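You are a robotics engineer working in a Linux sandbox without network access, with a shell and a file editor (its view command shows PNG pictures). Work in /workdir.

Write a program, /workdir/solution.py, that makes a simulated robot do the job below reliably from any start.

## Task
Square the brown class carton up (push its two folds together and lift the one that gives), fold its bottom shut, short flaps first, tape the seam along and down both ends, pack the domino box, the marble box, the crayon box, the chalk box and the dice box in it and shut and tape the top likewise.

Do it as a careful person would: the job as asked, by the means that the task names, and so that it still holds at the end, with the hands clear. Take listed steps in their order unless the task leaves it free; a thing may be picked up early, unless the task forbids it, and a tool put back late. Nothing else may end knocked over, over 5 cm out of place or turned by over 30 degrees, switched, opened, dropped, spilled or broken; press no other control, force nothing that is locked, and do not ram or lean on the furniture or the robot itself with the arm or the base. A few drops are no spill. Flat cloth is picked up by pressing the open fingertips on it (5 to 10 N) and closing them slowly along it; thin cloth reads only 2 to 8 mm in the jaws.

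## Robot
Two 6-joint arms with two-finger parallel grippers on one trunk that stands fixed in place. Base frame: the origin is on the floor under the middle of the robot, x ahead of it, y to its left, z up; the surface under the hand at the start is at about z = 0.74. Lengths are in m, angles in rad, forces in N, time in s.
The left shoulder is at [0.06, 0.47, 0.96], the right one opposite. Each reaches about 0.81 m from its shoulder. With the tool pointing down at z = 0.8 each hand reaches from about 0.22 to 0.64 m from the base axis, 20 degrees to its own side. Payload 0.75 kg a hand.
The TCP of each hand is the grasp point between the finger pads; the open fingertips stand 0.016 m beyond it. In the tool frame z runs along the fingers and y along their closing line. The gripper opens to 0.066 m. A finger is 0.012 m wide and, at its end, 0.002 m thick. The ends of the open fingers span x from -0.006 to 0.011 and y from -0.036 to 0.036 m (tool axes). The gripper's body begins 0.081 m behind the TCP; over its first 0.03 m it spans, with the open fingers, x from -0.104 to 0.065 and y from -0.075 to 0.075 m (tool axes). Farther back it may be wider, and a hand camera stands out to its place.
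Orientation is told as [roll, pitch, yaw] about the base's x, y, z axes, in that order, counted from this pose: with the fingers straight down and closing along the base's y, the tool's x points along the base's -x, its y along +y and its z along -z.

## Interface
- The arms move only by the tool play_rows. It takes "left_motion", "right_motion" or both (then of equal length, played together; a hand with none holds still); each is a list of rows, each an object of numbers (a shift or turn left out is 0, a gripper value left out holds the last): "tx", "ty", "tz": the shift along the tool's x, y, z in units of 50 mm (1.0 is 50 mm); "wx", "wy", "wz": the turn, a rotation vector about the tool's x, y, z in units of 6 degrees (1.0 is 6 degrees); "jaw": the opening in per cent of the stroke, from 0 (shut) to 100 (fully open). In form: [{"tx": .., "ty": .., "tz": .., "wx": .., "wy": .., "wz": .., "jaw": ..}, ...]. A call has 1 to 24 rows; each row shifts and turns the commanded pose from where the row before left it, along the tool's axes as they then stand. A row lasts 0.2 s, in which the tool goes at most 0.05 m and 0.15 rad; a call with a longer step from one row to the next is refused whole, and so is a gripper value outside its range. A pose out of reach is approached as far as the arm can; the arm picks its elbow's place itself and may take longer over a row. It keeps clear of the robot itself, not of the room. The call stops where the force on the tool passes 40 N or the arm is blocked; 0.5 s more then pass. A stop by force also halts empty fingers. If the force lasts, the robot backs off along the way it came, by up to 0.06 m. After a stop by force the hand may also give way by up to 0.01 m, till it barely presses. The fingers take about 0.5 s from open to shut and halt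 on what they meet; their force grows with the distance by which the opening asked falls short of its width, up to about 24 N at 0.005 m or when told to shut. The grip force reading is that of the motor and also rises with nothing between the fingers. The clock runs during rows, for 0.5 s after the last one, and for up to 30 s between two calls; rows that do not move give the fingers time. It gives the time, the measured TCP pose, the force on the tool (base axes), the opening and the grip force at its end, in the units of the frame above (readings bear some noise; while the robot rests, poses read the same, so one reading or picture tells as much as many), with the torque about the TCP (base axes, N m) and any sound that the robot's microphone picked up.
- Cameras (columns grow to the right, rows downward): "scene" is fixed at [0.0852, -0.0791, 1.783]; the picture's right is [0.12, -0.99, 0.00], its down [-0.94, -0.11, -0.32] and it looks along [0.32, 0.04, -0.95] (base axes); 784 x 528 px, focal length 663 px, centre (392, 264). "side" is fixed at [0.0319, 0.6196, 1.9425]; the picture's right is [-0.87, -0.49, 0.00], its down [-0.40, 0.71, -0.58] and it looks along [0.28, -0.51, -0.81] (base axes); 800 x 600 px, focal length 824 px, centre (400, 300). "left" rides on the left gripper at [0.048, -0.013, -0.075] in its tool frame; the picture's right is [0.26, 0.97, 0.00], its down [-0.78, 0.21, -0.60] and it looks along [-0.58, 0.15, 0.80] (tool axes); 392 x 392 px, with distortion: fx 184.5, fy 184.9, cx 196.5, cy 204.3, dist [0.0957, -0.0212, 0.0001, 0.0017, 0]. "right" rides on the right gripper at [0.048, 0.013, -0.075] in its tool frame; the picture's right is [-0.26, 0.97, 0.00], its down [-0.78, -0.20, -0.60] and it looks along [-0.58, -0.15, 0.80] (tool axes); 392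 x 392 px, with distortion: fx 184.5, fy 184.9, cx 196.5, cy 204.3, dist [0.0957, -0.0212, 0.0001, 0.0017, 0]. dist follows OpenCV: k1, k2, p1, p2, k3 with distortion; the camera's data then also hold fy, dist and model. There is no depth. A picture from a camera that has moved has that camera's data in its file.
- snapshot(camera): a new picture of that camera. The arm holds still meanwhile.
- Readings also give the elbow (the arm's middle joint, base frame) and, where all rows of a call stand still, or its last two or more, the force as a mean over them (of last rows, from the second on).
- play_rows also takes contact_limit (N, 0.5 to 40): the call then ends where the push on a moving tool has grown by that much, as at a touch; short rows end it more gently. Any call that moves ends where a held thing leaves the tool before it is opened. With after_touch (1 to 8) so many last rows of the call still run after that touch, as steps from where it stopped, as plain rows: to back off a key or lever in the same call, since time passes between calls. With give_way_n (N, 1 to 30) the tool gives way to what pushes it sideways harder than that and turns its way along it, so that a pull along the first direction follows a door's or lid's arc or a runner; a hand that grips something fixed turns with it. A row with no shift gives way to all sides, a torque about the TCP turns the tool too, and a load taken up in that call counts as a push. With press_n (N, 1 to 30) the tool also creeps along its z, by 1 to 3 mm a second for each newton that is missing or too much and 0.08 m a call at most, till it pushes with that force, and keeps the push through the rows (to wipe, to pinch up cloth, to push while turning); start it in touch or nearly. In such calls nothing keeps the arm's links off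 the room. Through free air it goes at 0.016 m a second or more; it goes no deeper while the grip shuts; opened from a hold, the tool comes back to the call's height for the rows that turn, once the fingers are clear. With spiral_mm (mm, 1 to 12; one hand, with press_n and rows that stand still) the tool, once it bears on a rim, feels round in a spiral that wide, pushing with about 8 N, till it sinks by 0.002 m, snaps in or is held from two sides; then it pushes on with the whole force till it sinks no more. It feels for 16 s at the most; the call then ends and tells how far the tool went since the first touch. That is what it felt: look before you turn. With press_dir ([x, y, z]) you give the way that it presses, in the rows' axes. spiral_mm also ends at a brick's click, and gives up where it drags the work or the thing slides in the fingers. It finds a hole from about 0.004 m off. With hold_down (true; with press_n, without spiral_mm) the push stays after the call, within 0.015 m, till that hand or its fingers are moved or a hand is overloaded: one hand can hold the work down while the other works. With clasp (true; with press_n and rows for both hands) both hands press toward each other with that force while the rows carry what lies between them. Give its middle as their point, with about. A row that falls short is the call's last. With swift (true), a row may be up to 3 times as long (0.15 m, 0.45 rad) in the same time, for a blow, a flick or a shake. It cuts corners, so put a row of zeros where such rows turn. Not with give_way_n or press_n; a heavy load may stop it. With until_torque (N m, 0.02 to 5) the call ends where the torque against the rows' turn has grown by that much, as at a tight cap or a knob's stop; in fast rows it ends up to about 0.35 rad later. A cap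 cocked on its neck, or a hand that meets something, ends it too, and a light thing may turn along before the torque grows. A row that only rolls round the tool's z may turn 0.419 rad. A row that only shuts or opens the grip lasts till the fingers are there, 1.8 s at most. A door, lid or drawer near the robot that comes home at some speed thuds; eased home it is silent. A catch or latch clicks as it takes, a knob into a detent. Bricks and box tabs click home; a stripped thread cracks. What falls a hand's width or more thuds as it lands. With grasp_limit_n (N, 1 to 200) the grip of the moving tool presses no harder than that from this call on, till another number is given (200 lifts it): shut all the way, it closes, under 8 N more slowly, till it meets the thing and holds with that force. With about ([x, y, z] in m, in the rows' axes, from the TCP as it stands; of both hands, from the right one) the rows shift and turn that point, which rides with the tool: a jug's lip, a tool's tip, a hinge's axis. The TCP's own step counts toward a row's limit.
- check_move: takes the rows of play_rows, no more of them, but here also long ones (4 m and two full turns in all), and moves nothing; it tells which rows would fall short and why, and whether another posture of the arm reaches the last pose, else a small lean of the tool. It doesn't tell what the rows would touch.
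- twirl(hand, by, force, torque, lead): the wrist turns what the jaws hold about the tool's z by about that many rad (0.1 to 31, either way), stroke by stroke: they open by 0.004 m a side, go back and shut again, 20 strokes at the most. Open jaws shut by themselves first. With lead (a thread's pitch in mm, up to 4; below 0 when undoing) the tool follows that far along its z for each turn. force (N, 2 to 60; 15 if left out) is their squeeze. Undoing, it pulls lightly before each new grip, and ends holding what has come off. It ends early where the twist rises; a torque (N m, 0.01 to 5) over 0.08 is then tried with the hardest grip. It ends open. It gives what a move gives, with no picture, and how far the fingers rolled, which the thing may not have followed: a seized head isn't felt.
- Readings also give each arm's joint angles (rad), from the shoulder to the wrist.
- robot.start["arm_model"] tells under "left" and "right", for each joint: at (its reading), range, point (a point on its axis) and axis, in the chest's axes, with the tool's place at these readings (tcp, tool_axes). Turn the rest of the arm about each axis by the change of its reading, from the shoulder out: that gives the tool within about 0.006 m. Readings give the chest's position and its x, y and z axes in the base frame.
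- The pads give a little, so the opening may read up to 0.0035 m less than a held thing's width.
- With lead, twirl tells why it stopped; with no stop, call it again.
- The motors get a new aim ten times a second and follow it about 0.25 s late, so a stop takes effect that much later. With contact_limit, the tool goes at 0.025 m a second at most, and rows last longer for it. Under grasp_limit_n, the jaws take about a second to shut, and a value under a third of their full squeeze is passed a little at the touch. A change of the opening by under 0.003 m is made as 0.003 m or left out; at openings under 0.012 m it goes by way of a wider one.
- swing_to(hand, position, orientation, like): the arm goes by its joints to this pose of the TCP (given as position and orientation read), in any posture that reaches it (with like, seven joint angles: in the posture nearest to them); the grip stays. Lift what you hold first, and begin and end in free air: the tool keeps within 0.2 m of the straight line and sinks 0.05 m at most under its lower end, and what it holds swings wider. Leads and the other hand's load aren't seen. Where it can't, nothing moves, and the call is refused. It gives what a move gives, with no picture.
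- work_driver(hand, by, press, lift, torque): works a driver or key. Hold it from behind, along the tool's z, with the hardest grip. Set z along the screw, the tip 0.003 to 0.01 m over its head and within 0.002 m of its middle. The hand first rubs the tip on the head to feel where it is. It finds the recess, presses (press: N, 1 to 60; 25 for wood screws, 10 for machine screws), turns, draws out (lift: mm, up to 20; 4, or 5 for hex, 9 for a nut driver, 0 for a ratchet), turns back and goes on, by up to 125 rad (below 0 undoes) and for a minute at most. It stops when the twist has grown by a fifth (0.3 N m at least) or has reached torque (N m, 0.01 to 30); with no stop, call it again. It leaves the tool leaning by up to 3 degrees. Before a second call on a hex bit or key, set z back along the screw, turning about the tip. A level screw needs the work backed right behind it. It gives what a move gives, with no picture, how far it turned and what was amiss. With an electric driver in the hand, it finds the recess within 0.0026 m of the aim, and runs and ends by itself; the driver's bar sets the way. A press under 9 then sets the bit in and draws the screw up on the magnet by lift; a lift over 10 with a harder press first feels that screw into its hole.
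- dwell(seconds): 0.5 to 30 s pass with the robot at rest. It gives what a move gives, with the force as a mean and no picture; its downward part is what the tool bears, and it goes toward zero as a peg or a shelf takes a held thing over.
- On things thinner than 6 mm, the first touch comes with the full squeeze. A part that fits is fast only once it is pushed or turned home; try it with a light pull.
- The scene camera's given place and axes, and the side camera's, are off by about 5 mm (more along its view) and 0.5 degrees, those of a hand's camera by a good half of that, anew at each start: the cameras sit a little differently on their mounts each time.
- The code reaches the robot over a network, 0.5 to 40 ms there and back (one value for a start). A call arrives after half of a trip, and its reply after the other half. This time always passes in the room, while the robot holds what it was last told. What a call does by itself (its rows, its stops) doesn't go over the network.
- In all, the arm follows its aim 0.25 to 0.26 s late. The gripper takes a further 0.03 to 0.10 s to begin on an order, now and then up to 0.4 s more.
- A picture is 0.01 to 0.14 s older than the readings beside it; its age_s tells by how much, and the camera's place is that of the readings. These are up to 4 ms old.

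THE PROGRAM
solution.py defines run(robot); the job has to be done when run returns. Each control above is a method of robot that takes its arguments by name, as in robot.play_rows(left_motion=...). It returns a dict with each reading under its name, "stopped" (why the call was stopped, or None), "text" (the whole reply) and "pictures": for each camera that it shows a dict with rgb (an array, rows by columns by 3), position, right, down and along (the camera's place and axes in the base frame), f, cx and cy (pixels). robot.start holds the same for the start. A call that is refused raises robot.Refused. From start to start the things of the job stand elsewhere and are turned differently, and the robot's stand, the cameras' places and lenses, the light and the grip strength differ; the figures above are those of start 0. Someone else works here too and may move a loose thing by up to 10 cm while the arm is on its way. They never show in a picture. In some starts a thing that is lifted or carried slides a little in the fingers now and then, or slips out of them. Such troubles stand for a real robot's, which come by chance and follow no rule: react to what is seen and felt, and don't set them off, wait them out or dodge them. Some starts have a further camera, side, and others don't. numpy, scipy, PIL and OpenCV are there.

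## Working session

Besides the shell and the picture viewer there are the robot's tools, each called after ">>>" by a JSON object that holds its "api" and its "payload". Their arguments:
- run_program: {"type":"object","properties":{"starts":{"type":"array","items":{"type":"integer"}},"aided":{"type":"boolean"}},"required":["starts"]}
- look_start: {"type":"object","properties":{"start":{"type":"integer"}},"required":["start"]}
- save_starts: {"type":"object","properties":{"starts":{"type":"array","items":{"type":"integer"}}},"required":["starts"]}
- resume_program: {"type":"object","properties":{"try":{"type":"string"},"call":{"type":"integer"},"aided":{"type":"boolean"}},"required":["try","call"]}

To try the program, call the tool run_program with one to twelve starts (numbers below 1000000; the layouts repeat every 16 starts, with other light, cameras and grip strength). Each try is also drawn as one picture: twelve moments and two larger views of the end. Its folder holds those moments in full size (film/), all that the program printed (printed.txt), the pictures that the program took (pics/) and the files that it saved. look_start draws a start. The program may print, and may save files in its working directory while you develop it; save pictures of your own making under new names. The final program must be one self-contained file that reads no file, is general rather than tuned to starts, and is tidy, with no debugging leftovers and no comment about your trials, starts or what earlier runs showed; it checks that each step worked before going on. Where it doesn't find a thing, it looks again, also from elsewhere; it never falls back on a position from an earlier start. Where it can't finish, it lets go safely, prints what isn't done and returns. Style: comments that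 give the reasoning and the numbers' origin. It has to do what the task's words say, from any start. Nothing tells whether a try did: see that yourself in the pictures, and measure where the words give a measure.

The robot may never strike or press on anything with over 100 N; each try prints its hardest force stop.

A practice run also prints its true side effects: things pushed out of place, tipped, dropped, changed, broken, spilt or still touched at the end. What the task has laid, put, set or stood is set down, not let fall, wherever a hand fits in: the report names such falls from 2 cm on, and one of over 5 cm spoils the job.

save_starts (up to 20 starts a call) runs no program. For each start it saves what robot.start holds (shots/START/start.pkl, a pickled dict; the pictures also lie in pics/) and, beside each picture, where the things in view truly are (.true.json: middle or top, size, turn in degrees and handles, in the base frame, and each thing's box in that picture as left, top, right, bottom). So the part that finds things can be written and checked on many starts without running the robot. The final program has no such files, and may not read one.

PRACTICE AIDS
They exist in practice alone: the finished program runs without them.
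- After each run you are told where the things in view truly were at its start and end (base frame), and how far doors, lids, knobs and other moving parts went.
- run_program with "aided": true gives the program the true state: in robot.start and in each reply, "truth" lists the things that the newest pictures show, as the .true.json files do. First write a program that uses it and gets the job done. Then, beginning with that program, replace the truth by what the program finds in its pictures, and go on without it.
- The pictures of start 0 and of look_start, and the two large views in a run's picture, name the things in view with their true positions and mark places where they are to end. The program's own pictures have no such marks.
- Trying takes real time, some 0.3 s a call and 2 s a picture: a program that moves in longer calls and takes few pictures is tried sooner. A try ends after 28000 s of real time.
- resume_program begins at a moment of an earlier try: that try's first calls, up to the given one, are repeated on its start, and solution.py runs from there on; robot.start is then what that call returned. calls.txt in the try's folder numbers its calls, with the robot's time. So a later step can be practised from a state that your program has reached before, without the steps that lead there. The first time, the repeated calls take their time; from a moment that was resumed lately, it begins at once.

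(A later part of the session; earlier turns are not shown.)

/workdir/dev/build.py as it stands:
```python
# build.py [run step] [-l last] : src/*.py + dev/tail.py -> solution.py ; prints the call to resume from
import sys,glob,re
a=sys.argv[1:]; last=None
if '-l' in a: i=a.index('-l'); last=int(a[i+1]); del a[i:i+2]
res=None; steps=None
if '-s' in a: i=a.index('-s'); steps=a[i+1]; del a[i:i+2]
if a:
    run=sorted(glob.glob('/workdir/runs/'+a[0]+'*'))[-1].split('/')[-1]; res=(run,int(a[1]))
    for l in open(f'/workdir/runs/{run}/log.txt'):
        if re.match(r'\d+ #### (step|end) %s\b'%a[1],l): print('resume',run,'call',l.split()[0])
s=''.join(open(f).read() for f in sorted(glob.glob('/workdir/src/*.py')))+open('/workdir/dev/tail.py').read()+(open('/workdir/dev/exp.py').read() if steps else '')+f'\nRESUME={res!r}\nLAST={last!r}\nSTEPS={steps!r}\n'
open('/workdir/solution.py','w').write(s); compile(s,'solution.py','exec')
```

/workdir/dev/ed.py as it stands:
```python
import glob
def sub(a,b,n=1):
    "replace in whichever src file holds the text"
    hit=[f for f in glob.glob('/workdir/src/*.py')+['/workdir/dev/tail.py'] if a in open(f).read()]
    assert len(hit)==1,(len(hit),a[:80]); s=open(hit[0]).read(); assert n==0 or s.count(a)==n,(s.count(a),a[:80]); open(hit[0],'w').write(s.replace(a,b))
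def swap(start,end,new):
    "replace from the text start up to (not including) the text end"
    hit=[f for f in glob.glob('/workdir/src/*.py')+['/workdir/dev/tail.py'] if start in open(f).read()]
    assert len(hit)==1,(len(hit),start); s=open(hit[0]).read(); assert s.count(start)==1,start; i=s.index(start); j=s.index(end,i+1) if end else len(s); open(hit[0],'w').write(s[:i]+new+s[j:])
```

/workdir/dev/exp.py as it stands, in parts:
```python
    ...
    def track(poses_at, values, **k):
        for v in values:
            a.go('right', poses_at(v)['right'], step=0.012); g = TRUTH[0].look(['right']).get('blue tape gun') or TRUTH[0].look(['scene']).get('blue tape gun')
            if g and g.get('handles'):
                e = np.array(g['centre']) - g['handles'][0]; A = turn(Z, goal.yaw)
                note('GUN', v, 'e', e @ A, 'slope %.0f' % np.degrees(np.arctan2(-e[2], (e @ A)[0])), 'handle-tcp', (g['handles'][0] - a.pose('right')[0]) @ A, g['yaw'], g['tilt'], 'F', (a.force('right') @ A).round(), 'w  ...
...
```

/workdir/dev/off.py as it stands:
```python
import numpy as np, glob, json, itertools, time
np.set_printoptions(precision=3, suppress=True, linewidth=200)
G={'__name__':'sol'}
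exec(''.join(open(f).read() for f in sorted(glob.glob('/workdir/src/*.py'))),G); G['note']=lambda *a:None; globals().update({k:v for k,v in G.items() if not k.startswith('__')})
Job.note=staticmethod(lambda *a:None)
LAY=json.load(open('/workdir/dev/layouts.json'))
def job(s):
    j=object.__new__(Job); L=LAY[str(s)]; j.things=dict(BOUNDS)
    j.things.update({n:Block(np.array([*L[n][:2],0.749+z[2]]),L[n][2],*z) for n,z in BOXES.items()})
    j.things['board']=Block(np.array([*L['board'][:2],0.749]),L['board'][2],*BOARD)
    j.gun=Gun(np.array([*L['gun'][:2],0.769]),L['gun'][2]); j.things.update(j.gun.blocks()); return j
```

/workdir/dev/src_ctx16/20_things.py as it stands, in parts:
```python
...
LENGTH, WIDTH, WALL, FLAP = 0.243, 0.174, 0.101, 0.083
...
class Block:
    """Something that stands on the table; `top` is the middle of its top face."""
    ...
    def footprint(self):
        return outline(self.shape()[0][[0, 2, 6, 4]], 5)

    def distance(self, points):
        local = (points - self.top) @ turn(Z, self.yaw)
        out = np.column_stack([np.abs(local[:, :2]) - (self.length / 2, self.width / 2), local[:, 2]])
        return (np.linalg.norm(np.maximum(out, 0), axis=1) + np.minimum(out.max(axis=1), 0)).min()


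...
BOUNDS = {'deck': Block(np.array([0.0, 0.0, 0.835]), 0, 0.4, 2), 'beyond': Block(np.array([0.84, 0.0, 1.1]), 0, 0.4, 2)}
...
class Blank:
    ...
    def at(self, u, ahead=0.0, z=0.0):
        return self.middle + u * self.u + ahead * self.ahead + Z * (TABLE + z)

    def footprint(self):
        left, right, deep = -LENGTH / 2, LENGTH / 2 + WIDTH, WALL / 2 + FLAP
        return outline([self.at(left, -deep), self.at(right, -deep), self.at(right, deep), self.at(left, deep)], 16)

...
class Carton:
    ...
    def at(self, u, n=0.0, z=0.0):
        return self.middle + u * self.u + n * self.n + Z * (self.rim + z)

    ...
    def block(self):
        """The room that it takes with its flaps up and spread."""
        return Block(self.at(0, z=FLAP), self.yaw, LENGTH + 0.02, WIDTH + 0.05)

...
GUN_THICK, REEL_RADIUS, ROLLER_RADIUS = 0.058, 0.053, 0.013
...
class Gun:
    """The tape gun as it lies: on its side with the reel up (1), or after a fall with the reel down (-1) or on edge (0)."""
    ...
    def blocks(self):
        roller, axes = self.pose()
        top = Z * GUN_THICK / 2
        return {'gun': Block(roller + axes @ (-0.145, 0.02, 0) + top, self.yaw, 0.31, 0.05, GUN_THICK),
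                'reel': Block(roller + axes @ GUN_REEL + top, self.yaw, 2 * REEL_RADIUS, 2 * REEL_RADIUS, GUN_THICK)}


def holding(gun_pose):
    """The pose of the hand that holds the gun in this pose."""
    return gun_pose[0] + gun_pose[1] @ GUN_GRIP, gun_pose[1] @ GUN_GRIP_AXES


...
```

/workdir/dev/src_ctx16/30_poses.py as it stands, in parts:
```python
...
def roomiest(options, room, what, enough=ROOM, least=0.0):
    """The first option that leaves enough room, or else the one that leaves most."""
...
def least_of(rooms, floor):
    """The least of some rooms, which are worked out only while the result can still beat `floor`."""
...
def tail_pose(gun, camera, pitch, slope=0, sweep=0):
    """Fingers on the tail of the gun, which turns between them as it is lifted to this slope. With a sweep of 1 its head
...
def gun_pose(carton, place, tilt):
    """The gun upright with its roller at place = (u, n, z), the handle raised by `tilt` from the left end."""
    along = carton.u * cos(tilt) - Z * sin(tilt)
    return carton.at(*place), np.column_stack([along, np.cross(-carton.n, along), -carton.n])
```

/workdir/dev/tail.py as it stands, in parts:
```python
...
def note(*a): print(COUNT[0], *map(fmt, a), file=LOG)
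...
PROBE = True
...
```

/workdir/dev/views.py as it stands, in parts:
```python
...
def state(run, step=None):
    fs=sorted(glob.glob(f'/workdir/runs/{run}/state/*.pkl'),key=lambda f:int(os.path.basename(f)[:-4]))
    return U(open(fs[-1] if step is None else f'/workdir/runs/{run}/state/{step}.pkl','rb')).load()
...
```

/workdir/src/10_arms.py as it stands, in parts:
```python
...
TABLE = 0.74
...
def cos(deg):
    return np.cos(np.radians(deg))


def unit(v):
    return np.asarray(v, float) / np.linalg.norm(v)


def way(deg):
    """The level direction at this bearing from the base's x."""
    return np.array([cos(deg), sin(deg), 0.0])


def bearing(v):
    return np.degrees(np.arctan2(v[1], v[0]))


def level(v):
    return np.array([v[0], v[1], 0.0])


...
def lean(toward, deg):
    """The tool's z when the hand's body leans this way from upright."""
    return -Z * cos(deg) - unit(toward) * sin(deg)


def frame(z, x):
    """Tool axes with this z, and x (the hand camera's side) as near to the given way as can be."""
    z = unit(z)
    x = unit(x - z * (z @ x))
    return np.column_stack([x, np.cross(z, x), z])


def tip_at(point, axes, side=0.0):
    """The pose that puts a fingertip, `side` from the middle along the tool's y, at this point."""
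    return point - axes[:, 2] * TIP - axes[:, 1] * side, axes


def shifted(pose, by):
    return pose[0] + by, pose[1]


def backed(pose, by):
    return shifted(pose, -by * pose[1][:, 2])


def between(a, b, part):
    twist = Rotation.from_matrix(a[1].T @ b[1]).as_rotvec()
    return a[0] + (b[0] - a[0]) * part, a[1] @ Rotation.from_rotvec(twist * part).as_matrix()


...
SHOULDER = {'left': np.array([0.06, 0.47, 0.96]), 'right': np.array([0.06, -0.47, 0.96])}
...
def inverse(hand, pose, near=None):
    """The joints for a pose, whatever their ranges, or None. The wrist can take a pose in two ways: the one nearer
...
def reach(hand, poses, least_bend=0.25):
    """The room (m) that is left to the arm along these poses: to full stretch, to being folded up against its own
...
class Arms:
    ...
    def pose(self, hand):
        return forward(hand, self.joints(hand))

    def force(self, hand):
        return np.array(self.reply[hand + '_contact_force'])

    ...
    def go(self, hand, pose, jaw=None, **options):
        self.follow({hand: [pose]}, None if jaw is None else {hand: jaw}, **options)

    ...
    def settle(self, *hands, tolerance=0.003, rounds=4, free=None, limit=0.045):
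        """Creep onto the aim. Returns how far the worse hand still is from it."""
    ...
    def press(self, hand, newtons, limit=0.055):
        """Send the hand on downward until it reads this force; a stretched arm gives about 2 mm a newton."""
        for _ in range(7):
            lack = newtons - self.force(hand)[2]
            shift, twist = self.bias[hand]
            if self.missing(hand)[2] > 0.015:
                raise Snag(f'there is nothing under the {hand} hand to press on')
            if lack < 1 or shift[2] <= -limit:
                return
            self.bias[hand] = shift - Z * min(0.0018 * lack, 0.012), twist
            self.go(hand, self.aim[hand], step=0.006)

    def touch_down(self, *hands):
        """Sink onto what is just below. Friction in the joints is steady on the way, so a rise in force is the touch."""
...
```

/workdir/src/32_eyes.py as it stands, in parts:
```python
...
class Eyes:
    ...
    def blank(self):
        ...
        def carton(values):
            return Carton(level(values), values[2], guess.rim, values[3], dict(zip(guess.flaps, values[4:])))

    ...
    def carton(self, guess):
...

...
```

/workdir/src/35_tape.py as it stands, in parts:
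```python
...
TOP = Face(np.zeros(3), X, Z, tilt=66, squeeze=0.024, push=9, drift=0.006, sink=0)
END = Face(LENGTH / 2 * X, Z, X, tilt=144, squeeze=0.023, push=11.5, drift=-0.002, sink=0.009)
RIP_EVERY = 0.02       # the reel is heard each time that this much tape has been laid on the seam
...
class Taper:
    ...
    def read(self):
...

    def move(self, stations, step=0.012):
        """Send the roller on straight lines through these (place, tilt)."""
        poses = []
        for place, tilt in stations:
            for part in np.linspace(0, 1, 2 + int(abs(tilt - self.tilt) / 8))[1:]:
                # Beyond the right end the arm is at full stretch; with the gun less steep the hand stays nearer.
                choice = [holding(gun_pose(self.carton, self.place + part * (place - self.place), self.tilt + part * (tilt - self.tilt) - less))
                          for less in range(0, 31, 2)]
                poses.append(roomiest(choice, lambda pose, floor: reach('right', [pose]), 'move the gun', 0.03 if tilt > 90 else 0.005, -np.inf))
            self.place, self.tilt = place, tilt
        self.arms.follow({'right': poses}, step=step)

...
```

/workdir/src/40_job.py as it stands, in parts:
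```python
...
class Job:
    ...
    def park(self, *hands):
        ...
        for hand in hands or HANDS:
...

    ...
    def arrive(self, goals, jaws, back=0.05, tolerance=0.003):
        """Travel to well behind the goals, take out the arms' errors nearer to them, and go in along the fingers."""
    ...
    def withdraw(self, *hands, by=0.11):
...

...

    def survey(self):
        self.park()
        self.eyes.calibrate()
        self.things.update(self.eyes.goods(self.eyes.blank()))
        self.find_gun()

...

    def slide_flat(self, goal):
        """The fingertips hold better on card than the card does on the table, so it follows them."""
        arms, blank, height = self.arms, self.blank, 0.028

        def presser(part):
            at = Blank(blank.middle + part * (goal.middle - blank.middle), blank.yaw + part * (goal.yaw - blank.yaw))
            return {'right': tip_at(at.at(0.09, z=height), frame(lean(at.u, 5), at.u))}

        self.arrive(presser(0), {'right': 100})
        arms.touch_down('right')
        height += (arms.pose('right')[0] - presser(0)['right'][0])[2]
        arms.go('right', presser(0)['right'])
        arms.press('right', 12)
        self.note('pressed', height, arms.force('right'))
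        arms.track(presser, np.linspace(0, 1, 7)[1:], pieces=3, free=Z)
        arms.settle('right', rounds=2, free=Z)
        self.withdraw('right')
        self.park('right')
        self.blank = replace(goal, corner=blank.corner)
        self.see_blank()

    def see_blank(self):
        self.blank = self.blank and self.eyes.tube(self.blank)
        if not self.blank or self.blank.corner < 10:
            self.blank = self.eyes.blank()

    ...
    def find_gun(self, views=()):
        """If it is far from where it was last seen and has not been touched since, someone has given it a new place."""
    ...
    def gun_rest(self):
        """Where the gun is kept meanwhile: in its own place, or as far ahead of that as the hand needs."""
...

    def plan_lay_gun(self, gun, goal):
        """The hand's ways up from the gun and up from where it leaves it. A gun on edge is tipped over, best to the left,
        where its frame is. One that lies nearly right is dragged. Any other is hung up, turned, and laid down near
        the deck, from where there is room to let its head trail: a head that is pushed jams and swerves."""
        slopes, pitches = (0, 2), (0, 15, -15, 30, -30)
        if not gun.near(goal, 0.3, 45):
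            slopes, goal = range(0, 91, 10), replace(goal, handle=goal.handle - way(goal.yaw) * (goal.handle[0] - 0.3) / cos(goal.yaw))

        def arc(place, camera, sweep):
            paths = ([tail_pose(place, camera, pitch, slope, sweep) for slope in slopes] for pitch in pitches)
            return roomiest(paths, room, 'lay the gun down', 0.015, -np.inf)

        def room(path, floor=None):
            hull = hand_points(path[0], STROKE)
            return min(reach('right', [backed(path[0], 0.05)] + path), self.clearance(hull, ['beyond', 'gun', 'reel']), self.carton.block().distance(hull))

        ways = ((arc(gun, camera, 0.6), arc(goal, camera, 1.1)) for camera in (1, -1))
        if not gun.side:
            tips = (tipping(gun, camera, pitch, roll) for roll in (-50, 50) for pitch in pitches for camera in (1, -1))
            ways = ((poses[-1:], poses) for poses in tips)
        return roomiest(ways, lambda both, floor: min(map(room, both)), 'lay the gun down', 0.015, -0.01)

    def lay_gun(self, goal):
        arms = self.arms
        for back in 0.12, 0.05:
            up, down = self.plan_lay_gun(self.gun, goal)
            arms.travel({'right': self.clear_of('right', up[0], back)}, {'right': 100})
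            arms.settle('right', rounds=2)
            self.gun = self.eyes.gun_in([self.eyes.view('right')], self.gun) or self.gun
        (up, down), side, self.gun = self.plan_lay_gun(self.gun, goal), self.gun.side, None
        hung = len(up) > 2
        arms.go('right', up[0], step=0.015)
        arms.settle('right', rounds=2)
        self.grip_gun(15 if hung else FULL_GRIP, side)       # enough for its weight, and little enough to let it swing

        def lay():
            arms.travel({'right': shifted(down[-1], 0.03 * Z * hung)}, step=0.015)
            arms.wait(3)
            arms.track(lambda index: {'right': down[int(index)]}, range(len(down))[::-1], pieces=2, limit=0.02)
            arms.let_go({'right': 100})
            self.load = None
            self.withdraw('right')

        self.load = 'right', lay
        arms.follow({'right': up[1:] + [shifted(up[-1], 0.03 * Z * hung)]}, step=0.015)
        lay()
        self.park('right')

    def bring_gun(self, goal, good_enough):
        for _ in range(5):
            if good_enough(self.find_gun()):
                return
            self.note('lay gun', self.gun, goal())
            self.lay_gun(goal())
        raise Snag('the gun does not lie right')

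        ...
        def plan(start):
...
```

>>> {"api": "resume_program", "payload": {"try": "111_start3", "call": 444, "aided": true}}

```text
start 3: the program ran to its end; ended at 772 s after 22 calls; force stops 0; side effects: class carton back bottom is still touched; picture: runs/112_start3/film.png
truly, at the start (base frame, m): brown class carton middle [0.429, -0.06, 0.742], turned -119.0 degrees; domino box middle [0.53, 0.341, 0.767], turned 161.0 degrees; brown class carton inside top [0.39, -0.038, 0.828], turned -119.0 degrees; marble box middle [0.662, 0.316, 0.768], turned 154.0 degrees; crayon box middle [0.597, 0.159, 0.763], turned 156.0 degrees; chalk box middle [0.493, 0.248, 0.762], turned 163.0 degrees; dice box middle [0.627, 0.239, 0.765], turned 160.0 degrees; brown class carton back bottom flap middle [0.263, -0.162, 0.752], turned to 0.0 degrees (shut 90.0, open 0.0); brown class carton front bottom flap middle [0.347, -0.014, 0.742], turned to 0.0 degrees (shut 90.0, open 0.0); brown class carton left bottom flap middle [0.367, 0.014, 0.749], turned to 0.0 degrees (shut 90.0, open 0.0); brown class carton back wall middle [0.345, -0.208, 0.752], turned to 178.0 degrees (shut 90.0, open 0.0); brown class carton left wall middle [0.446, -0.03, 0.749], turned to 2.0 degrees (shut 90.0, open 0.0); brown class carton back top flap middle [0.427, -0.254, 0.752], turned to 0.0 degrees (shut 90.0, open 0.0); brown class carton front top flap middle [0.51, -0.106, 0.742], turned to 0.0 degrees (shut 90.0, open 0.0); brown class carton left top flap middle [0.524, -0.074, 0.749], turned to 0.0 degrees (shut 90.0, open 0.0)
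truly, at the end (base frame, m): domino box middle [0.53, 0.341, 0.767], turned 161.0 degrees; brown class carton inside top [0.35, -0.159, 0.921], turned -52.0 degrees; marble box middle [0.662, 0.316, 0.768], turned 154.0 degrees; crayon box middle [0.597, 0.159, 0.763], turned 156.0 degrees; chalk box middle [0.493, 0.248, 0.762], turned 163.0 degrees; dice box middle [0.627, 0.239, 0.765], turned 160.0 degrees; brown class carton left bottom flap middle [0.302, -0.101, 0.923], turned to 90.0 degrees (shut 90.0, open 0.0); brown class carton left wall middle [0.276, -0.066, 0.876], turned to 87.7 degrees (shut 90.0, open 0.0); brown class carton front bottom flap middle [0.316, -0.186, 0.927], turned to 90.3 degrees (shut 90.0, open 0.0); brown class carton back bottom flap middle [0.388, -0.137, 0.927], turned to 90.3 degrees (shut 90.0, open 0.0); brown class carton back wall middle [0.422, -0.111, 0.876], turned to 92.3 degrees (shut 90.0, open 0.0); brown class carton left top flap middle [0.276, -0.066, 0.786], turned to -0.7 degrees (shut 90.0, open 0.0); brown class carton right bottom flap middle [0.402, -0.223, 0.923], turned to 90.0 degrees (shut 90.0, open 0.0); brown class carton back top flap middle [0.418, -0.114, 0.783], turned to 6.3 degrees (shut 90.0, open 0.0); brown class carton right wall middle [0.427, -0.257, 0.876], turned to 87.7 degrees (shut 90.0, open 0.0); blue tape gun middle [0.604, -0.511, 0.789], turned 129.0 degrees
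truly, parts that move: brown class carton back bottom flap turns from 90 (shut) to 0 (open) degrees: 0 at the start, -30.9 to 90.3 on the way, 90.3 at the end; brown class carton front bottom flap turns from 90 (shut) to 0 (open) degrees: 0 at the start, -22.5 to 90.3 on the way, 90.3 at the end; brown class carton left bottom flap turns from 90 (shut) to 0 (open) degrees: 0 at the start, -7.5 to 126.6 on the way, 90 at the end; brown class carton back wall turns from 90 (shut) to 0 (open) degrees: 178 at the start, 45 to 178 on the way, 92.3 at the end; brown class carton left wall turns from 90 (shut) to 0 (open) degrees: 2 at the start, 2 to 135 on the way, 87.7 at the end; brown class carton back top flap turns from 90 (shut) to 0 (open) degrees: 0 at the start, -0.9 to 17.4 on the way, 6.3 at the end; brown class carton front top flap turns from 90 (shut) to 0 (open) degrees: 0 at the start, -3.4 to 6 on the way, -0.5 at the end; brown class carton left top flap turns from 90 (shut) to 0 (open) degrees: 0 at the start, -1 to 0.1 on the way, -0.7 at the end
failed 0 Snag('stopped in row 8 (right hand): the held thing left the tool; the commanded pose is now the measured one')
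```

```bash
cd /workdir; cat > dev/e.sh <<'E'
# e.sh RUN : end strokes in short
grep -E " (bite|end|PROBE|missed|SNAG|FAILED|!!)" runs/$1*/log.txt | grep -v "heard: rip" | awk '$2!="end" || NR%2==0' | sed 's/twist.swivel.rock/rot/; s/  */ /g' | cut -c1-175
E
sh dev/e.sh 112
```

```text
450 bite 0.023 -0.001 [ 0.131 0.013 -0.002] 1 [11.196 3.42 -5.5 ] 0.220
451 PROBE bite read [ 0.131 0.013 -0.002] F [11.2 3.4 -5.5] true [ 0.136 -0.001 -0.014] tilt 156 rot [-1.7 -0.9 2. ] axis [-0. -1. -0.02] cost 1.9
453 end -0.007 [ 0.131 0.013 -0.007] 2 [ 7.941 0.89 -4.7 ] 0.220
455 end -0.015 [ 0.131 0.013 -0.015] 2 [ 7.892 -0.47 -1.7 ] 0.220
457 end -0.027 [ 0.131 0.013 -0.027] 3 [ 5.212 0.488 -3.6 ] 0.220
459 end -0.040 [ 0.131 0.014 -0.04 ] 3 [ 7.251 -0.476 -1.5 ] 0.220
460 PROBE foot read [ 0.131 0.014 -0.04 ] F [ 7.3 -0.5 -1.5] true [ 0.136 -0.006 -0.051] tilt 154 rot [-2.1 -2. 2.1] axis [ 0.01 -1. -0.03] cost 0.2
464 PROBE after read [ 0.175 0.007 -0.019] F [ 2.8 2.5 -2.8] true [ 0.183 -0.008 -0.027] tilt 112 rot [-3.1 -0.8 1.9] axis [ 0.05 -1. 0.02] cost 0.1
465 !! heard: snap
466 !! stopped in row 8 (right hand): the held thing left the tool; the commanded pose is now the measured one
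466 FAILED Snag('stopped in row 8 (right hand): the held thing left the tool; the commanded pose is now the measured one') play:268 < follow:246 < follow:2392 < move:1251 < pr
```

```bash
cd /workdir; cat dev/views.py | cut -c1-200; cat > dev/g2.py <<'E'
exec(open('/workdir/dev/views.py').read())
st=state('111_start23',6); j=object.__new__(Job); vars(j).update({k:v[1] for k,v in st['job'].items()})
j.arms=object.__new__(Arms); vars(j.arms).update(st['arms'])
print(j.gun_home, j.gun_rest(), j.carton)
for gun in Gun(np.array([0.628,-0.604,0.769]),163,-1),Gun(np.array([0.635,-0.619,0.769]),148,-1),Gun(np.array([0.761,-0.468,0.769]),120,1):
  goal=j.gun_rest(); goal=replace(goal, handle=goal.handle - way(goal.yaw) * (goal.handle[0] - 0.3) / cos(goal.yaw))
  for cam in 1,-1:
    for name,pl,sw in ('up',gun,.6),('down',goal,1.1):
      print(cam,name,[round(reach('right',[tail_pose(pl,cam,p,s,sw) for s in range(0,91,10)]),3) for p in (0,15,-15,30,-30)], inverse('right',tail_pose(pl,cam,-30)), inverse('right',tail_pose(pl,cam,-30,90,sw)))
E
python3 dev/g2.py
```

```text
exec(open('/workdir/dev/off.py').read())
import pickle, os
class U(pickle.Unpickler):
    def persistent_load(s, p): o = object.__new__(G[p[0]]); vars(o).update(p[1]); return o
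def state(run, step=None):
    fs=sorted(glob.glob(f'/workdir/runs/{run}/state/*.pkl'),key=lambda f:int(os.path.basename(f)[:-4]))
    return U(open(fs[-1] if step is None else f'/workdir/runs/{run}/state/{step}.pkl','rb')).load()
def view(run, call, st=None):
    e=(st or state(run))['eyes']; f=glob.glob(f'/workdir/runs/{run}/shots/{call:04d}_*.jpg')[0]; cam=f.split('_')[-1][:-4]
    d=pickle.load(open(f'/workdir/runs/{run}/shots/{call:04d}.pkl','rb')); p=dict(d['picture'],rgb=cv2.imread(f)[...,::-1])
    pose=e['fixed'] if cam=='scene' else compose(forward(cam,d['joints'][cam]),e['mounts'][cam])
    v=View(p,pose,e['gains'][cam]); v.truth=d['truth']; return v
Gun(handle=array([ 0.406, -0.452,  0.769]), yaw=np.float64(-8.625), side=1) Gun(handle=array([ 0.406, -0.452,  0.769]), yaw=np.float64(-8.625), side=1) Carton(middle=array([ 0.361, -0.162,  0.   ]), yaw=np.float64(-56.375), rim=0.9269999999999999, corner=90, flaps={'left': np.float64(90.0), 'right': np.float64(90.0), 'near': np.float64(90.0), 'far': np.float64(90.0)})
1 up [np.float64(-0.046), np.float64(-0.077), np.float64(-0.024), np.float64(-0.122), np.float64(-0.012)] [-0.224  0.893  1.249 -0.079  0.479 -3.009] [-0.225  0.69   0.663  0.038  2.224 -3.054]
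1 down [np.float64(0.018), np.float64(-0.027), np.float64(0.018), np.float64(-0.028), np.float64(0.007)] [ 0.084  0.409  2.299  0.143  0.95  -3.021] [ 0.009  0.279  1.338 -0.075  1.095 -2.963]
-1 up [np.float64(-0.046), np.float64(-0.077), np.float64(-0.024), np.float64(-0.122), np.float64(-0.012)] [-0.224  0.893  1.249 -0.079  0.479  0.133] [-0.225  0.69   0.663  0.038  2.224  0.088]
-1 down [np.float64(0.019), np.float64(-0.027), np.float64(0.083), np.float64(-0.028), np.float64(0.092)] [0.084 0.409 2.299 0.143 0.95  0.12 ] [ 0.009  0.279  1.338 -0.075  1.095  0.179]
1 up [np.float64(-0.054), np.float64(-0.084), np.float64(-0.034), np.float64(-0.127), np.float64(-0.019)] [-0.22   0.937  1.157 -0.312  0.571 -2.58 ] [-0.224  0.807  0.445  0.187  2.296 -2.712]
1 down [np.float64(0.018), np.float64(-0.027), np.float64(0.018), np.float64(-0.028), np.float64(0.007)] [ 0.084  0.409  2.299  0.143  0.95  -3.021] [ 0.009  0.279  1.338 -0.075  1.095 -2.963]
-1 up [np.float64(-0.054), np.float64(-0.084), np.float64(-0.034), np.float64(-0.127), np.float64(-0.019)] [-0.22   0.937  1.157 -0.312  0.571  0.561] [-0.224  0.807  0.445  0.187  2.296  0.43 ]
-1 down [np.float64(0.019), np.float64(-0.027), np.float64(0.083), np.float64(-0.028), np.float64(0.092)] [0.084 0.409 2.299 0.143 0.95  0.12 ] [ 0.009  0.279  1.338 -0.075  1.095  0.179]
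1 up [np.float64(-0.144), np.float64(-0.155), np.float64(-0.137), np.float64(-0.178), np.float64(-0.132)] None None
1 down [np.float64(0.018), np.float64(-0.027), np.float64(0.018), np.float64(-0.028), np.float64(0.007)] [ 0.084  0.409  2.299  0.143  0.95  -3.021] [ 0.009  0.279  1.338 -0.075  1.095 -2.963]
-1 up [np.float64(-0.144), np.float64(-0.155), np.float64(-0.137), np.float64(-0.178), np.float64(-0.132)] None None
-1 down [np.float64(0.019), np.float64(-0.027), np.float64(0.083), np.float64(-0.028), np.float64(0.092)] [0.084 0.409 2.299 0.143 0.95  0.12 ] [ 0.009  0.279  1.338 -0.075  1.095  0.179]
```

```bash
cd /workdir; grep -E "~ r" runs/112_start3/log.txt | tail -5 | cut -c1-170; grep -E "left the tool" runs/1[01]*/log.txt | grep '!!' | cut -c1-80;  grep -E "~ r" runs/111_start23/log.txt | awk '$1>=507 && $1<=511' | cut -c1-170
```

```text
459     ~ r t=756.6 at [ 0.569 -0.414  0.935] miss [-5 22  2] rot [1 2 2] bias [0 0 0] F [ 4 -6 -2] w 0.0220 q [-0.3  0.7  1.4  1.3  1.5 -0.9]
461     ~ r t=758.0 at [ 0.589 -0.425  0.928] miss [ 2 -1  8] rot [0 0 0] bias [0 0 0] F [-4  1 -3] w 0.0220 q [-0.3  0.8  1.3  1.3  1.6 -0.8]
463     ~ r t=768.0 at [ 0.549 -0.38   1.075] miss [-4  3 16] rot [ 0 -2  0] bias [0 0 0] F [ 4 -1 -3] w 0.0220 q [-0.1  0.2  1.5  0.8  1.2 -0.8]
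465     ~ r t=769.8 at [ 0.512 -0.332  1.159] miss [-4  2 20] rot [ 0 -3  0] bias [0 0 0] F [ 1  2 -5] w 0.0220 q [ 0.1  0.   1.4  0.5  1.2 -0.6]
466     ~ r t=772.5 at [ 0.562 -0.401  1.1  ] miss [  30  -33 -118] rot [25 19  0] bias [0 0 0] F [-1  0 -1] w 0.0000 q [-0.2  0.3  1.3  0.9  1.4 -0.7]
runs/100_start8/log.txt:709   !! stopped in row 7 (left hand): the held thing le
runs/100_start8/log.txt:822   !! stopped in row 4 (right hand): the held thing l
runs/101_start8/log.txt:1150   !! stopped in row 6 (right hand): the held thing 
runs/105_start11/log.txt:423   !! stopped in row 18 (right hand): the held thing
runs/105_start15/log.txt:533   !! stopped in row 17 (right hand): the held thing
runs/106_start15/log.txt:588   !! stopped in row 11 (right hand): the held thing
runs/106_start15/log.txt:591   !! stopped in row 10 (right hand): the held thing
runs/110_start11/log.txt:888   !! stopped in row 6 (left hand): the held thing l
runs/110_start15/log.txt:626   !! stopped in row 1 (right hand): the held thing 
runs/110_start3/log.txt:1558   !! stopped in row 6 (right hand): the held thing 
runs/110_start3/log.txt:1676   !! stopped in row 5 (right hand): the held thing 
runs/110_start4/log.txt:493   !! stopped in row 1 (right hand): the held thing l
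runs/110_start8/log.txt:670   !! stopped in row 8 (left hand): the held thing le
runs/110_start8/log.txt:740   !! stopped in row 6 (left hand): the held thing le
runs/110_start8/log.txt:809   !! stopped in row 7 (left hand): the held thing le
runs/111_start18/log.txt:633   !! stopped in row 4 (left hand): the held thing l
runs/111_start23/log.txt:510   !! stopped in row 20 (right hand): the held thing
runs/111_start25/log.txt:1134   !! stopped in row 4 (right hand): the held thing
runs/111_start28/log.txt:676   !! stopped in row 6 (right hand): the held thing 
runs/111_start3/log.txt:466   !! stopped in row 4 (right hand): the held thing l
runs/112_start3/log.txt:466   !! stopped in row 8 (right hand): the held thing l
507     ~ r t=823.0 at [ 0.542 -0.39   1.013] miss [-6 21 14] rot [1 1 1] bias [0 0 0] F [ 7 -7 -4] w 0.0207 q [-0.2  0.4  1.6  1.2  1.3 -0.8]
508     ~ r t=823.7 at [ 0.539 -0.388  1.012] miss [-7 25 16] rot [1 1 1] bias [0 0 0] F [ 7 -7 -4] w 0.0209 q [-0.2  0.3  1.6  1.2  1.3 -0.8]
509     ~ r t=825.2 at [ 0.557 -0.403  1.022] miss [ 2 -1  5] rot [0 0 0] bias [0 0 0] F [-3  1 -4] w 0.0209 q [-0.2  0.4  1.5  1.2  1.4 -0.8]
510     ~ r t=830.5 at [ 0.536 -0.386  1.083] miss [-2  1  8] rot [-1 -2  0] bias [0 0 0] F [0 0 0] w 0.0000 q [-0.1  0.1  1.6  0.8  1.1 -0.7]
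```

View /workdir/runs/112_start3/film.png

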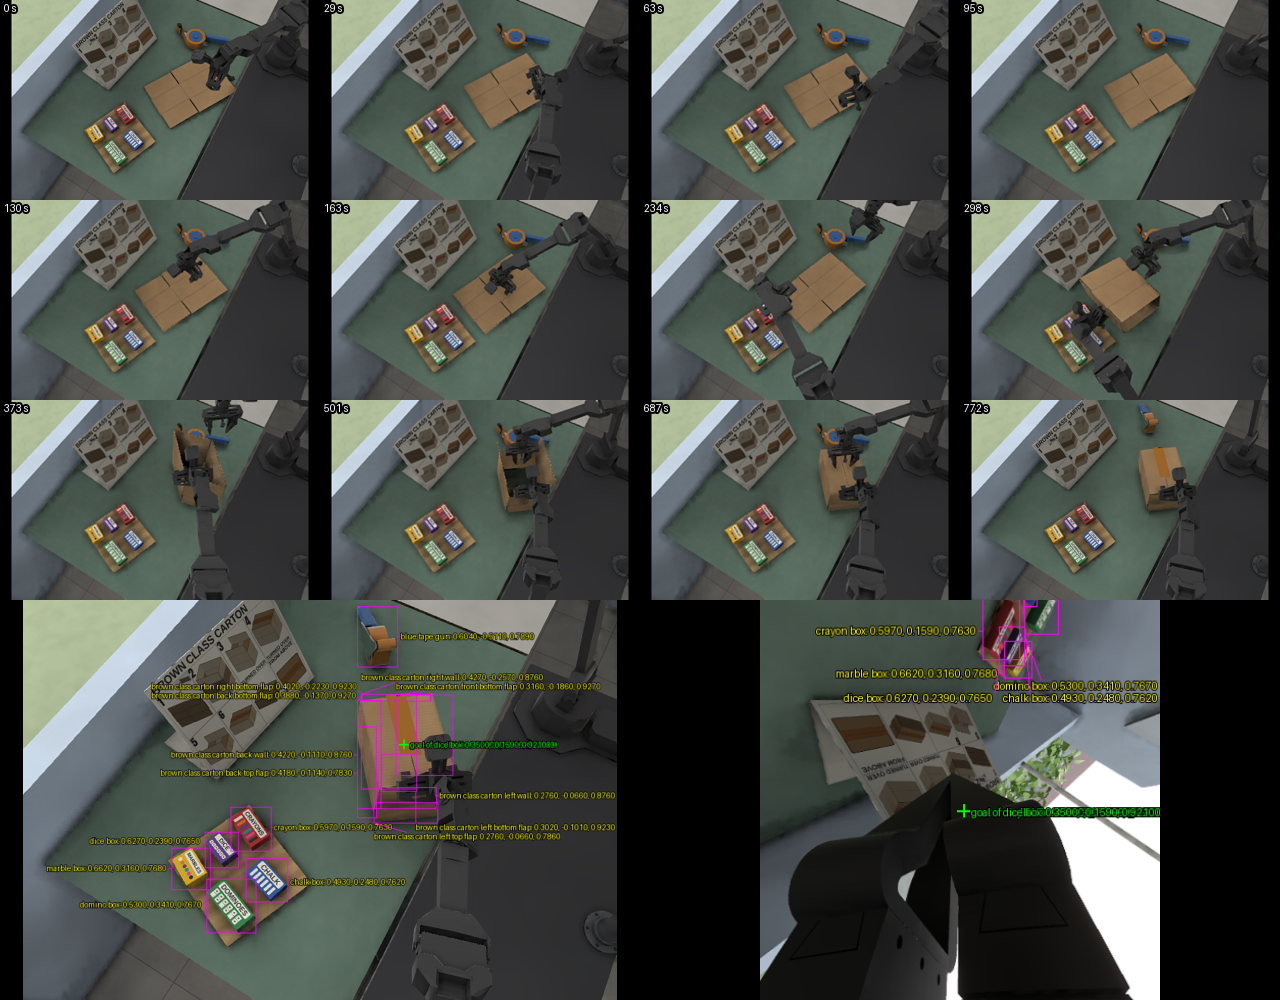

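```bash
cd /workdir; sed -n 324,342p src/10_arms.py; grep -n "def gun_in" -A48 src/32_eyes.py | cut -c1-190; grep -n "def search" -A26 src/32_eyes.py | cut -c1-190
```

```text
    def touch_down(self, *hands):
        """Sink onto what is just below. Friction in the joints is steady on the way, so a rise in force is the touch."""
        self.follow({hand: [shifted(self.aim[hand], -0.006 * Z)] for hand in hands}, step=0.006)
        free = {hand: self.force(hand)[2] for hand in hands}
        for _ in range(12):
            sinking = [hand for hand in hands if self.force(hand)[2] - free[hand] < 3]
            if not sinking:
                return
            self.follow({hand: [shifted(self.aim[hand], -0.003 * Z)] for hand in sinking})
        raise Snag('nothing was felt under the hand')

    def glide(self, ways, jaws, step):
        """From one posture to another joint by joint, which keeps to the joints' ranges, never below the straight line."""
        count = int(np.ceil(max(np.abs(end - start).max() for start, end in ways.values()) / 0.11)) + 1
        paths = {hand: [] for hand in ways}
        for (hand, (start, end)), part in itertools.product(ways.items(), np.arange(1, count + 1) / count):
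            pose = forward(hand, start + (end - start) * part)
            raised = shifted(pose, Z * max(0, between(forward(hand, start), forward(hand, end), part)[0][2] - pose[0][2]))
346:    def gun_in(views, near=None):
347-        """Its handle and hub are blue as the chalk box is, but it is on the right."""
348-        height = TABLE + GUN_THICK / 2
349-
350-        def gun(values):
351-            return Gun(level(values) + Z * height, values[2], side)
352-
353-        spots = [spot for view in views for spot in view.blobs('chalk', height) if 0.15 < spot[0] < 0.85 and -0.95 < spot[1] < -0.28]
354-        starts = [(*(spot - back * way(yaw))[:2], yaw) for spot in spots for yaw in range(-180, 180, 15) for back in (0, 0.13)]
355-        sights = [(view, view.colour('chalk') - view.colour('table', 'card')) for view in views]
356-        starts += [(*near.handle[:2], near.yaw)] if near else []
357-        for side, colour in (1, 'chalk'), (-1, 'chalk'), (0, 'tape'):
358-            reels = [(view, view.colour(colour) - view.colour('table')) for view in views]
359-            values, share = match(sights, lambda v: gun(v).shape()[:1], starts, (0.01, 0.01, 6),
360-                                  lambda v: sum(view.cover(evidence, gun(v).shape()[1:])[0] for view, evidence in reels))
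361-            note('gun', side, values, share, share and max(np.divide(*view.cover(evidence > 0, gun(values).shape()[1:])) for view, evidence in reels))
362-            # The frame hides half of the handle unless the gun lies on it.
363-            if share > (0.6 if side == 1 else 0.42) and max(np.divide(*view.cover(evidence > 0, gun(values).shape()[1:])) for view, evidence in reels) > 0.3:
364-                return gun(values)
365-        return None
366-
367-    def gun(self):
368-        return self.search('the tape gun', self.gun_in, 'right', np.array([0.42, -0.54, TABLE]))
369-
370-    @staticmethod
371-    def box_in(views, name, floor, where, near=None):
372-        """The box whose foot is at the height floor(place), at a place that where(place) allows. Its label is white."""
373-        size = BOXES[name]
374-
375-        def box(values):
376-            return Block(level(values) + Z * (floor(level(values)) + size[2]), values[2], *size)
377-
378-        spots = [spot for view in views for spot in view.blobs(name, near.top[2] if near else TABLE + size[2]) if where(spot)]
379-        starts = [(*spot[:2], yaw) for spot in spots for yaw in range(0, 180, 20)] + ([(*near.top[:2], near.yaw)] if near else [])
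380-        sights = [(view, view.colour(name) + 0.4 * view.white() - 0.6 * view.colour('card', 'table')) for view in views]
381-        values, share = match(sights, lambda v: box(v).shape(), starts, (0.008, 0.008, 8))
382-        note('box', name, values, share)
383-        return box(values) if share > 0.1 else None
384-
385-    @staticmethod
386-    def board_in(views, boxes, blank):
387-        """The board is brown as the carton is, and the boxes stand on it."""
388-        def board(values):
389-            return Block(level(values) + Z * (TABLE + BOARD[2]), values[2], *BOARD)
390-
391-        sights = [(view, (view.colour('card') + view.mask([box.shape()[0] for box in boxes])).clip(0, 1) * (1 - view.mask(blank.shape()))
392-                   - view.colour('table')) for view in views]
393-        middle = np.mean([box.top for box in boxes], axis=0)
394-        values, share = match(sights, lambda v: board(v).shape(), [(*middle[:2], yaw) for yaw in range(0, 180, 15)], (0.015, 0.015, 6))
256:    def search(self, what, find, hand, near, above=0.88):
257-        """find(views) gives a thing or None. The scene camera is asked first, and then the hand looks from two sides."""
258-        views = [self.view()]
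259-        found = find(views)
260-        if found is None and hand:
261-            found = find(views + [view for view, _ in self.tour(hand, viewpoints(hand, near, 3, above))])
262-        if found is None:
263-            raise Snag(f'{what} is not to be seen')
264-        return found
265-
266-    def calibrate(self):
267-        """The joints' readings are off by up to 7 degrees, which puts the tape gun's roller 3 cm from where it is read.
268-        The offsets do not change, and eight views of the flat carton from each hand give them to about 0.3 degrees."""
269-        for _ in range(3):
270-            blank = self.blank()
271-            shots = {hand: self.tour(hand, viewpoints(hand, blank.at(WIDTH / 2), 8)) for hand in HANDS}
272-            if np.linalg.norm(self.blank().footprint() - blank.footprint(), axis=1).max() > 0.008:
273-                continue        # it has been moved meanwhile
274-            blank, fixed, offsets, mounts, miss = calibrate(blank, self.view(), shots, self.mounts)
275-            note('calibrated', blank, miss, *[np.degrees(offsets[hand]) for hand in HANDS], *[mounts[hand][0] * 1000 for hand in HANDS])
276-            if miss < 1:
277-                self.fixed, self.mounts, self.latest = fixed, mounts, (None, None)
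278-                for hand in HANDS:
279-                    self.arms.offsets[hand] += offsets[hand]
280-                return
281-        raise Snag('the cameras and the arms do not agree')
282-
```

```bash
cd /workdir; cp -r src dev/src_ctx17; cat > /tmp/e1.py <<'E'
exec(open('/workdir/dev/ed.py').read())
swap('''    def slide_flat(self, goal):''','''    def see_blank(self):''','''    def slide_flat(self, goal):
        self.drag(*(tip_at(at.at(0.09, z=0.028), frame(lean(at.u, 5), at.u)) for at in (self.blank, goal)), 100)
        self.blank = replace(goal, corner=self.blank.corner)
        self.see_blank()

''')
sub('''    def survey(self):''','''    def drag(self, start, end, jaw):
        """Press the right hand on what lies just under the first pose, and take that along to the second: the
        fingertips hold better on it than it does on the table."""
        arms = self.arms
        self.arrive({'right': start}, {'right': jaw})
        arms.touch_down('right')
        sunk = Z * (arms.pose('right')[0] - start[0])[2]
        arms.go('right', shifted(start, sunk))
        arms.press('right', 12)
        self.note('pressed', sunk, arms.force('right'))
        arms.track(lambda part: {'right': shifted(between(start, end, part), sunk)}, np.linspace(0, 1, 7)[1:], pieces=3, free=Z)
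        arms.settle('right', rounds=2, free=Z)
        self.withdraw('right')
        self.park('right')

    def survey(self):''')
sub('''        """The hand's ways up from the gun and up from where it leaves it. A gun on edge is tipped over, best to the left,
        where its frame is. One that lies nearly right is dragged. Any other is hung up, turned, and laid down near
        the deck, from where there is room to let its head trail: a head that is pushed jams and swerves."""''',
'''        """The room for the hand, its way up from the gun and its way up from where it leaves it. A gun on edge is tipped
        over, best to the left, where its frame is. One that lies nearly right is dragged. Any other is hung up, turned,
        and laid down near the deck, from where there is room to let its head trail: a pushed head jams and swerves."""''')
sub('''        return roomiest(ways, lambda both, floor: min(map(room, both)), 'lay the gun down', 0.015, -0.01)

    def lay_gun(self, goal):
        arms = self.arms
        for back in 0.12, 0.05:
            up, down = self.plan_lay_gun(self.gun, goal)
''','''        return roomiest(((min(map(room, both)), *both) for both in ways), lambda plan, floor: plan[0], 'lay the gun down', 0.015, -np.inf)

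    def plan_drag_gun(self, gun, goal):
        """From and to where the fingertips go on the reel, to get the gun to where its tail can be lifted."""
        top = level(gun.blocks()['reel'].top) + Z * (TABLE + (GUN_THICK if gun.side else 2 * REEL_RADIUS) + 0.016)
        inward = unit(level(SHOULDER['right'] - top))
        start = roomiest((tip_at(top, frame(lean(inward, pitch), inward)) for pitch in (5, 20, 35, 50)),
                         lambda pose, floor: reach('right', [backed(pose, 0.05), shifted(pose, -0.03 * Z)]), 'reach the gun')
        body = np.vstack([part.footprint() for part in gun.blocks().values()])

        def room(shift, floor):
            def rooms():
                yield min(BOUNDS['deck'].distance(body + shift), self.carton.block().distance(body + shift))
                yield reach('right', [shifted(start, shift)])
                for part in 1, 0.6:        # it lags behind the fingers
                    yield self.plan_lay_gun(replace(gun, handle=gun.handle + part * shift), goal)[0]
            return least_of(rooms(), floor)

        shifts = (far * way(bearing(inward) + off) for far in (0.08, 0.14, 0.2, 0.28) for off in (0, 30, -30, 60, -60, 100, -100, 140, -140, 180))
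        return start, shifted(start, roomiest(shifts, room, 'drag the gun', 0.015, -0.03))

    def lay_gun(self, goal):
        arms = self.arms
        for back in 0.12, 0.05:
            room, up, down = self.plan_lay_gun(self.gun, goal)
            if room < 0.003:
                ends, self.gun = self.plan_drag_gun(self.gun, goal), None
                return self.drag(*ends, 50)
''')
sub('''        (up, down), side, self.gun = self.plan''','''        (_, up, down), side, self.gun = self.plan''')
sub('''        for _ in range(5):
            if good_enough(self.find_gun()):''','''        for _ in range(7):
            if good_enough(self.find_gun()):''')
# tape
sub('''tilt=144, squeeze=0.023''','''tilt=158, squeeze=0.023''')
sub('''                # Beyond the right end the arm is at full stretch; with the gun less steep the hand stays nearer.
                choice = [holding(gun_pose(self.carton, self.place + part * (place - self.place), self.tilt + part * (tilt - self.tilt) - less))
                          for less in range(0, 31, 2)]
''','''                spot = self.place + part * (place - self.place)
                # Near the table the reel limits the tilt. So may the arm's reach, which is at its end beyond the carton.
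                most = min(self.tilt + part * (tilt - self.tilt), np.interp(self.carton.at(*spot)[2] - TABLE, (0.068, 0.1), (144, 158)))
                choice = (holding(gun_pose(self.carton, spot, most - less)) for less in range(0, 41, 2))
''')
E
python3 /tmp/e1.py; python3 dev/build.py; cat > dev/g3.py <<'E'
exec(open('/workdir/dev/views.py').read())
import time
st=state('111_start23',6); j=object.__new__(Job); vars(j).update({k:v[1] for k,v in st['job'].items()})
j.arms=object.__new__(Arms); vars(j.arms).update(st['arms'])
rng=np.random.default_rng(0); goal=j.gun_rest(); res={}; t0=time.time()
for i in range(200):
    yaw=rng.uniform(-180,180); side=int(rng.choice([1,-1,0])); c=np.array([rng.uniform(.28,.72),rng.uniform(-.62,-.3),.769]); gun=Gun(c-0.1*way(yaw),yaw,side)
    body=np.vstack([b.footprint() for b in gun.blocks().values()])
    if min(BOUNDS['deck'].distance(body),Block(j.carton.at(0),j.carton.yaw,LENGTH,WIDTH).distance(body))<0: continue
    if j.plan_lay_gun(gun,goal)[0]>=0.003: k='direct'
    else:
        try:
            a,b=j.plan_drag_gun(gun,goal); r=j.plan_lay_gun(replace(gun,handle=gun.handle+b[0]-a[0]),goal)[0]; k='drag' if r>0.003 else 'drag?'
        except Snag as s: k=str(s)
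        if k!='drag': print(k,gun.handle[:2].round(2),round(yaw),side)
    res[k]=res.get(k,0)+1
print(res,time.time()-t0)
E
python3 dev/g3.py
```

```text
{'drag': 60, 'direct': 88} 18.531843423843384
```

```bash
cd /workdir; python3 dev/build.py 111_start3 4 -s "exp1(j,'111_start3',466)"
```

```text
resume 111_start3 call 256
```

>>> {"api": "resume_program", "payload": {"try": "111_start3", "call": 466, "aided": true}}

```text
start 3: the program ran to its end; ended at 988 s after 135 calls; force stops 0; side effects: none; picture: runs/113_start3/film.png
truly, at the start (base frame, m): brown class carton middle [0.429, -0.06, 0.742], turned -119.0 degrees; domino box middle [0.53, 0.341, 0.767], turned 161.0 degrees; brown class carton inside top [0.39, -0.038, 0.828], turned -119.0 degrees; marble box middle [0.662, 0.316, 0.768], turned 154.0 degrees; crayon box middle [0.597, 0.159, 0.763], turned 156.0 degrees; chalk box middle [0.493, 0.248, 0.762], turned 163.0 degrees; dice box middle [0.627, 0.239, 0.765], turned 160.0 degrees; brown class carton back bottom flap middle [0.263, -0.162, 0.752], turned to 0.0 degrees (shut 90.0, open 0.0); brown class carton front bottom flap middle [0.347, -0.014, 0.742], turned to 0.0 degrees (shut 90.0, open 0.0); brown class carton left bottom flap middle [0.367, 0.014, 0.749], turned to 0.0 degrees (shut 90.0, open 0.0); brown class carton back wall middle [0.345, -0.208, 0.752], turned to 178.0 degrees (shut 90.0, open 0.0); brown class carton left wall middle [0.446, -0.03, 0.749], turned to 2.0 degrees (shut 90.0, open 0.0); brown class carton back top flap middle [0.427, -0.254, 0.752], turned to 0.0 degrees (shut 90.0, open 0.0); brown class carton front top flap middle [0.51, -0.106, 0.742], turned to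 0.0 degrees (shut 90.0, open 0.0); brown class carton left top flap middle [0.524, -0.074, 0.749], turned to 0.0 degrees (shut 90.0, open 0.0)
truly, at the end (base frame, m): brown class carton middle [0.28, -0.21, 0.876], turned -52.0 degrees; domino box middle [0.53, 0.341, 0.767], turned 161.0 degrees; brown class carton inside top [0.348, -0.156, 0.921], turned -52.0 degrees; marble box middle [0.662, 0.316, 0.768], turned 154.0 degrees; crayon box middle [0.597, 0.159, 0.763], turned 156.0 degrees; chalk box middle [0.493, 0.248, 0.762], turned 163.0 degrees; dice box middle [0.627, 0.239, 0.765], turned 160.0 degrees; blue tape gun middle [0.378, -0.473, 0.769], turned 17.0 degrees
truly, parts that move: brown class carton back bottom flap turns from 90 (shut) to 0 (open) degrees: 0 at the start, 0 to 90.3 on the way, 90 at the end; brown class carton front bottom flap turns from 90 (shut) to 0 (open) degrees: 0 at the start, 0 to 90.3 on the way, 90 at the end; brown class carton left bottom flap turns from 90 (shut) to 0 (open) degrees: 0 at the start, 0 to 90 on the way, 89.8 at the end; brown class carton back wall turns from 90 (shut) to 0 (open) degrees: 178 at the start, 92.3 to 178 on the way, 92.3 at the end; brown class carton left wall turns from 90 (shut) to 0 (open) degrees: 2 at the start, 2 to 87.7 on the way, 87.7 at the end; brown class carton back top flap turns from 90 (shut) to 0 (open) degrees: 0 at the start, 0 to 6.3 on the way, 6.2 at the end; brown class carton front top flap turns from 90 (shut) to 0 (open) degrees: 0 at the start, 0 to 0 on the way, 0 at the end; brown class carton left top flap turns from 90 (shut) to 0 (open) degrees: 0 at the start, -0.7 to 0 on the way, -0.6 at the end
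Trying to gun: the right arm fell short of its pose.
Trying to gun: the right arm fell short of its pose.
Trying to gun: the right arm fell short of its pose.
Trying to gun: the right arm fell short of its pose.
Trying to gun: the right arm fell short of its pose.
Trying to gun: the right arm fell short of its pose.
```

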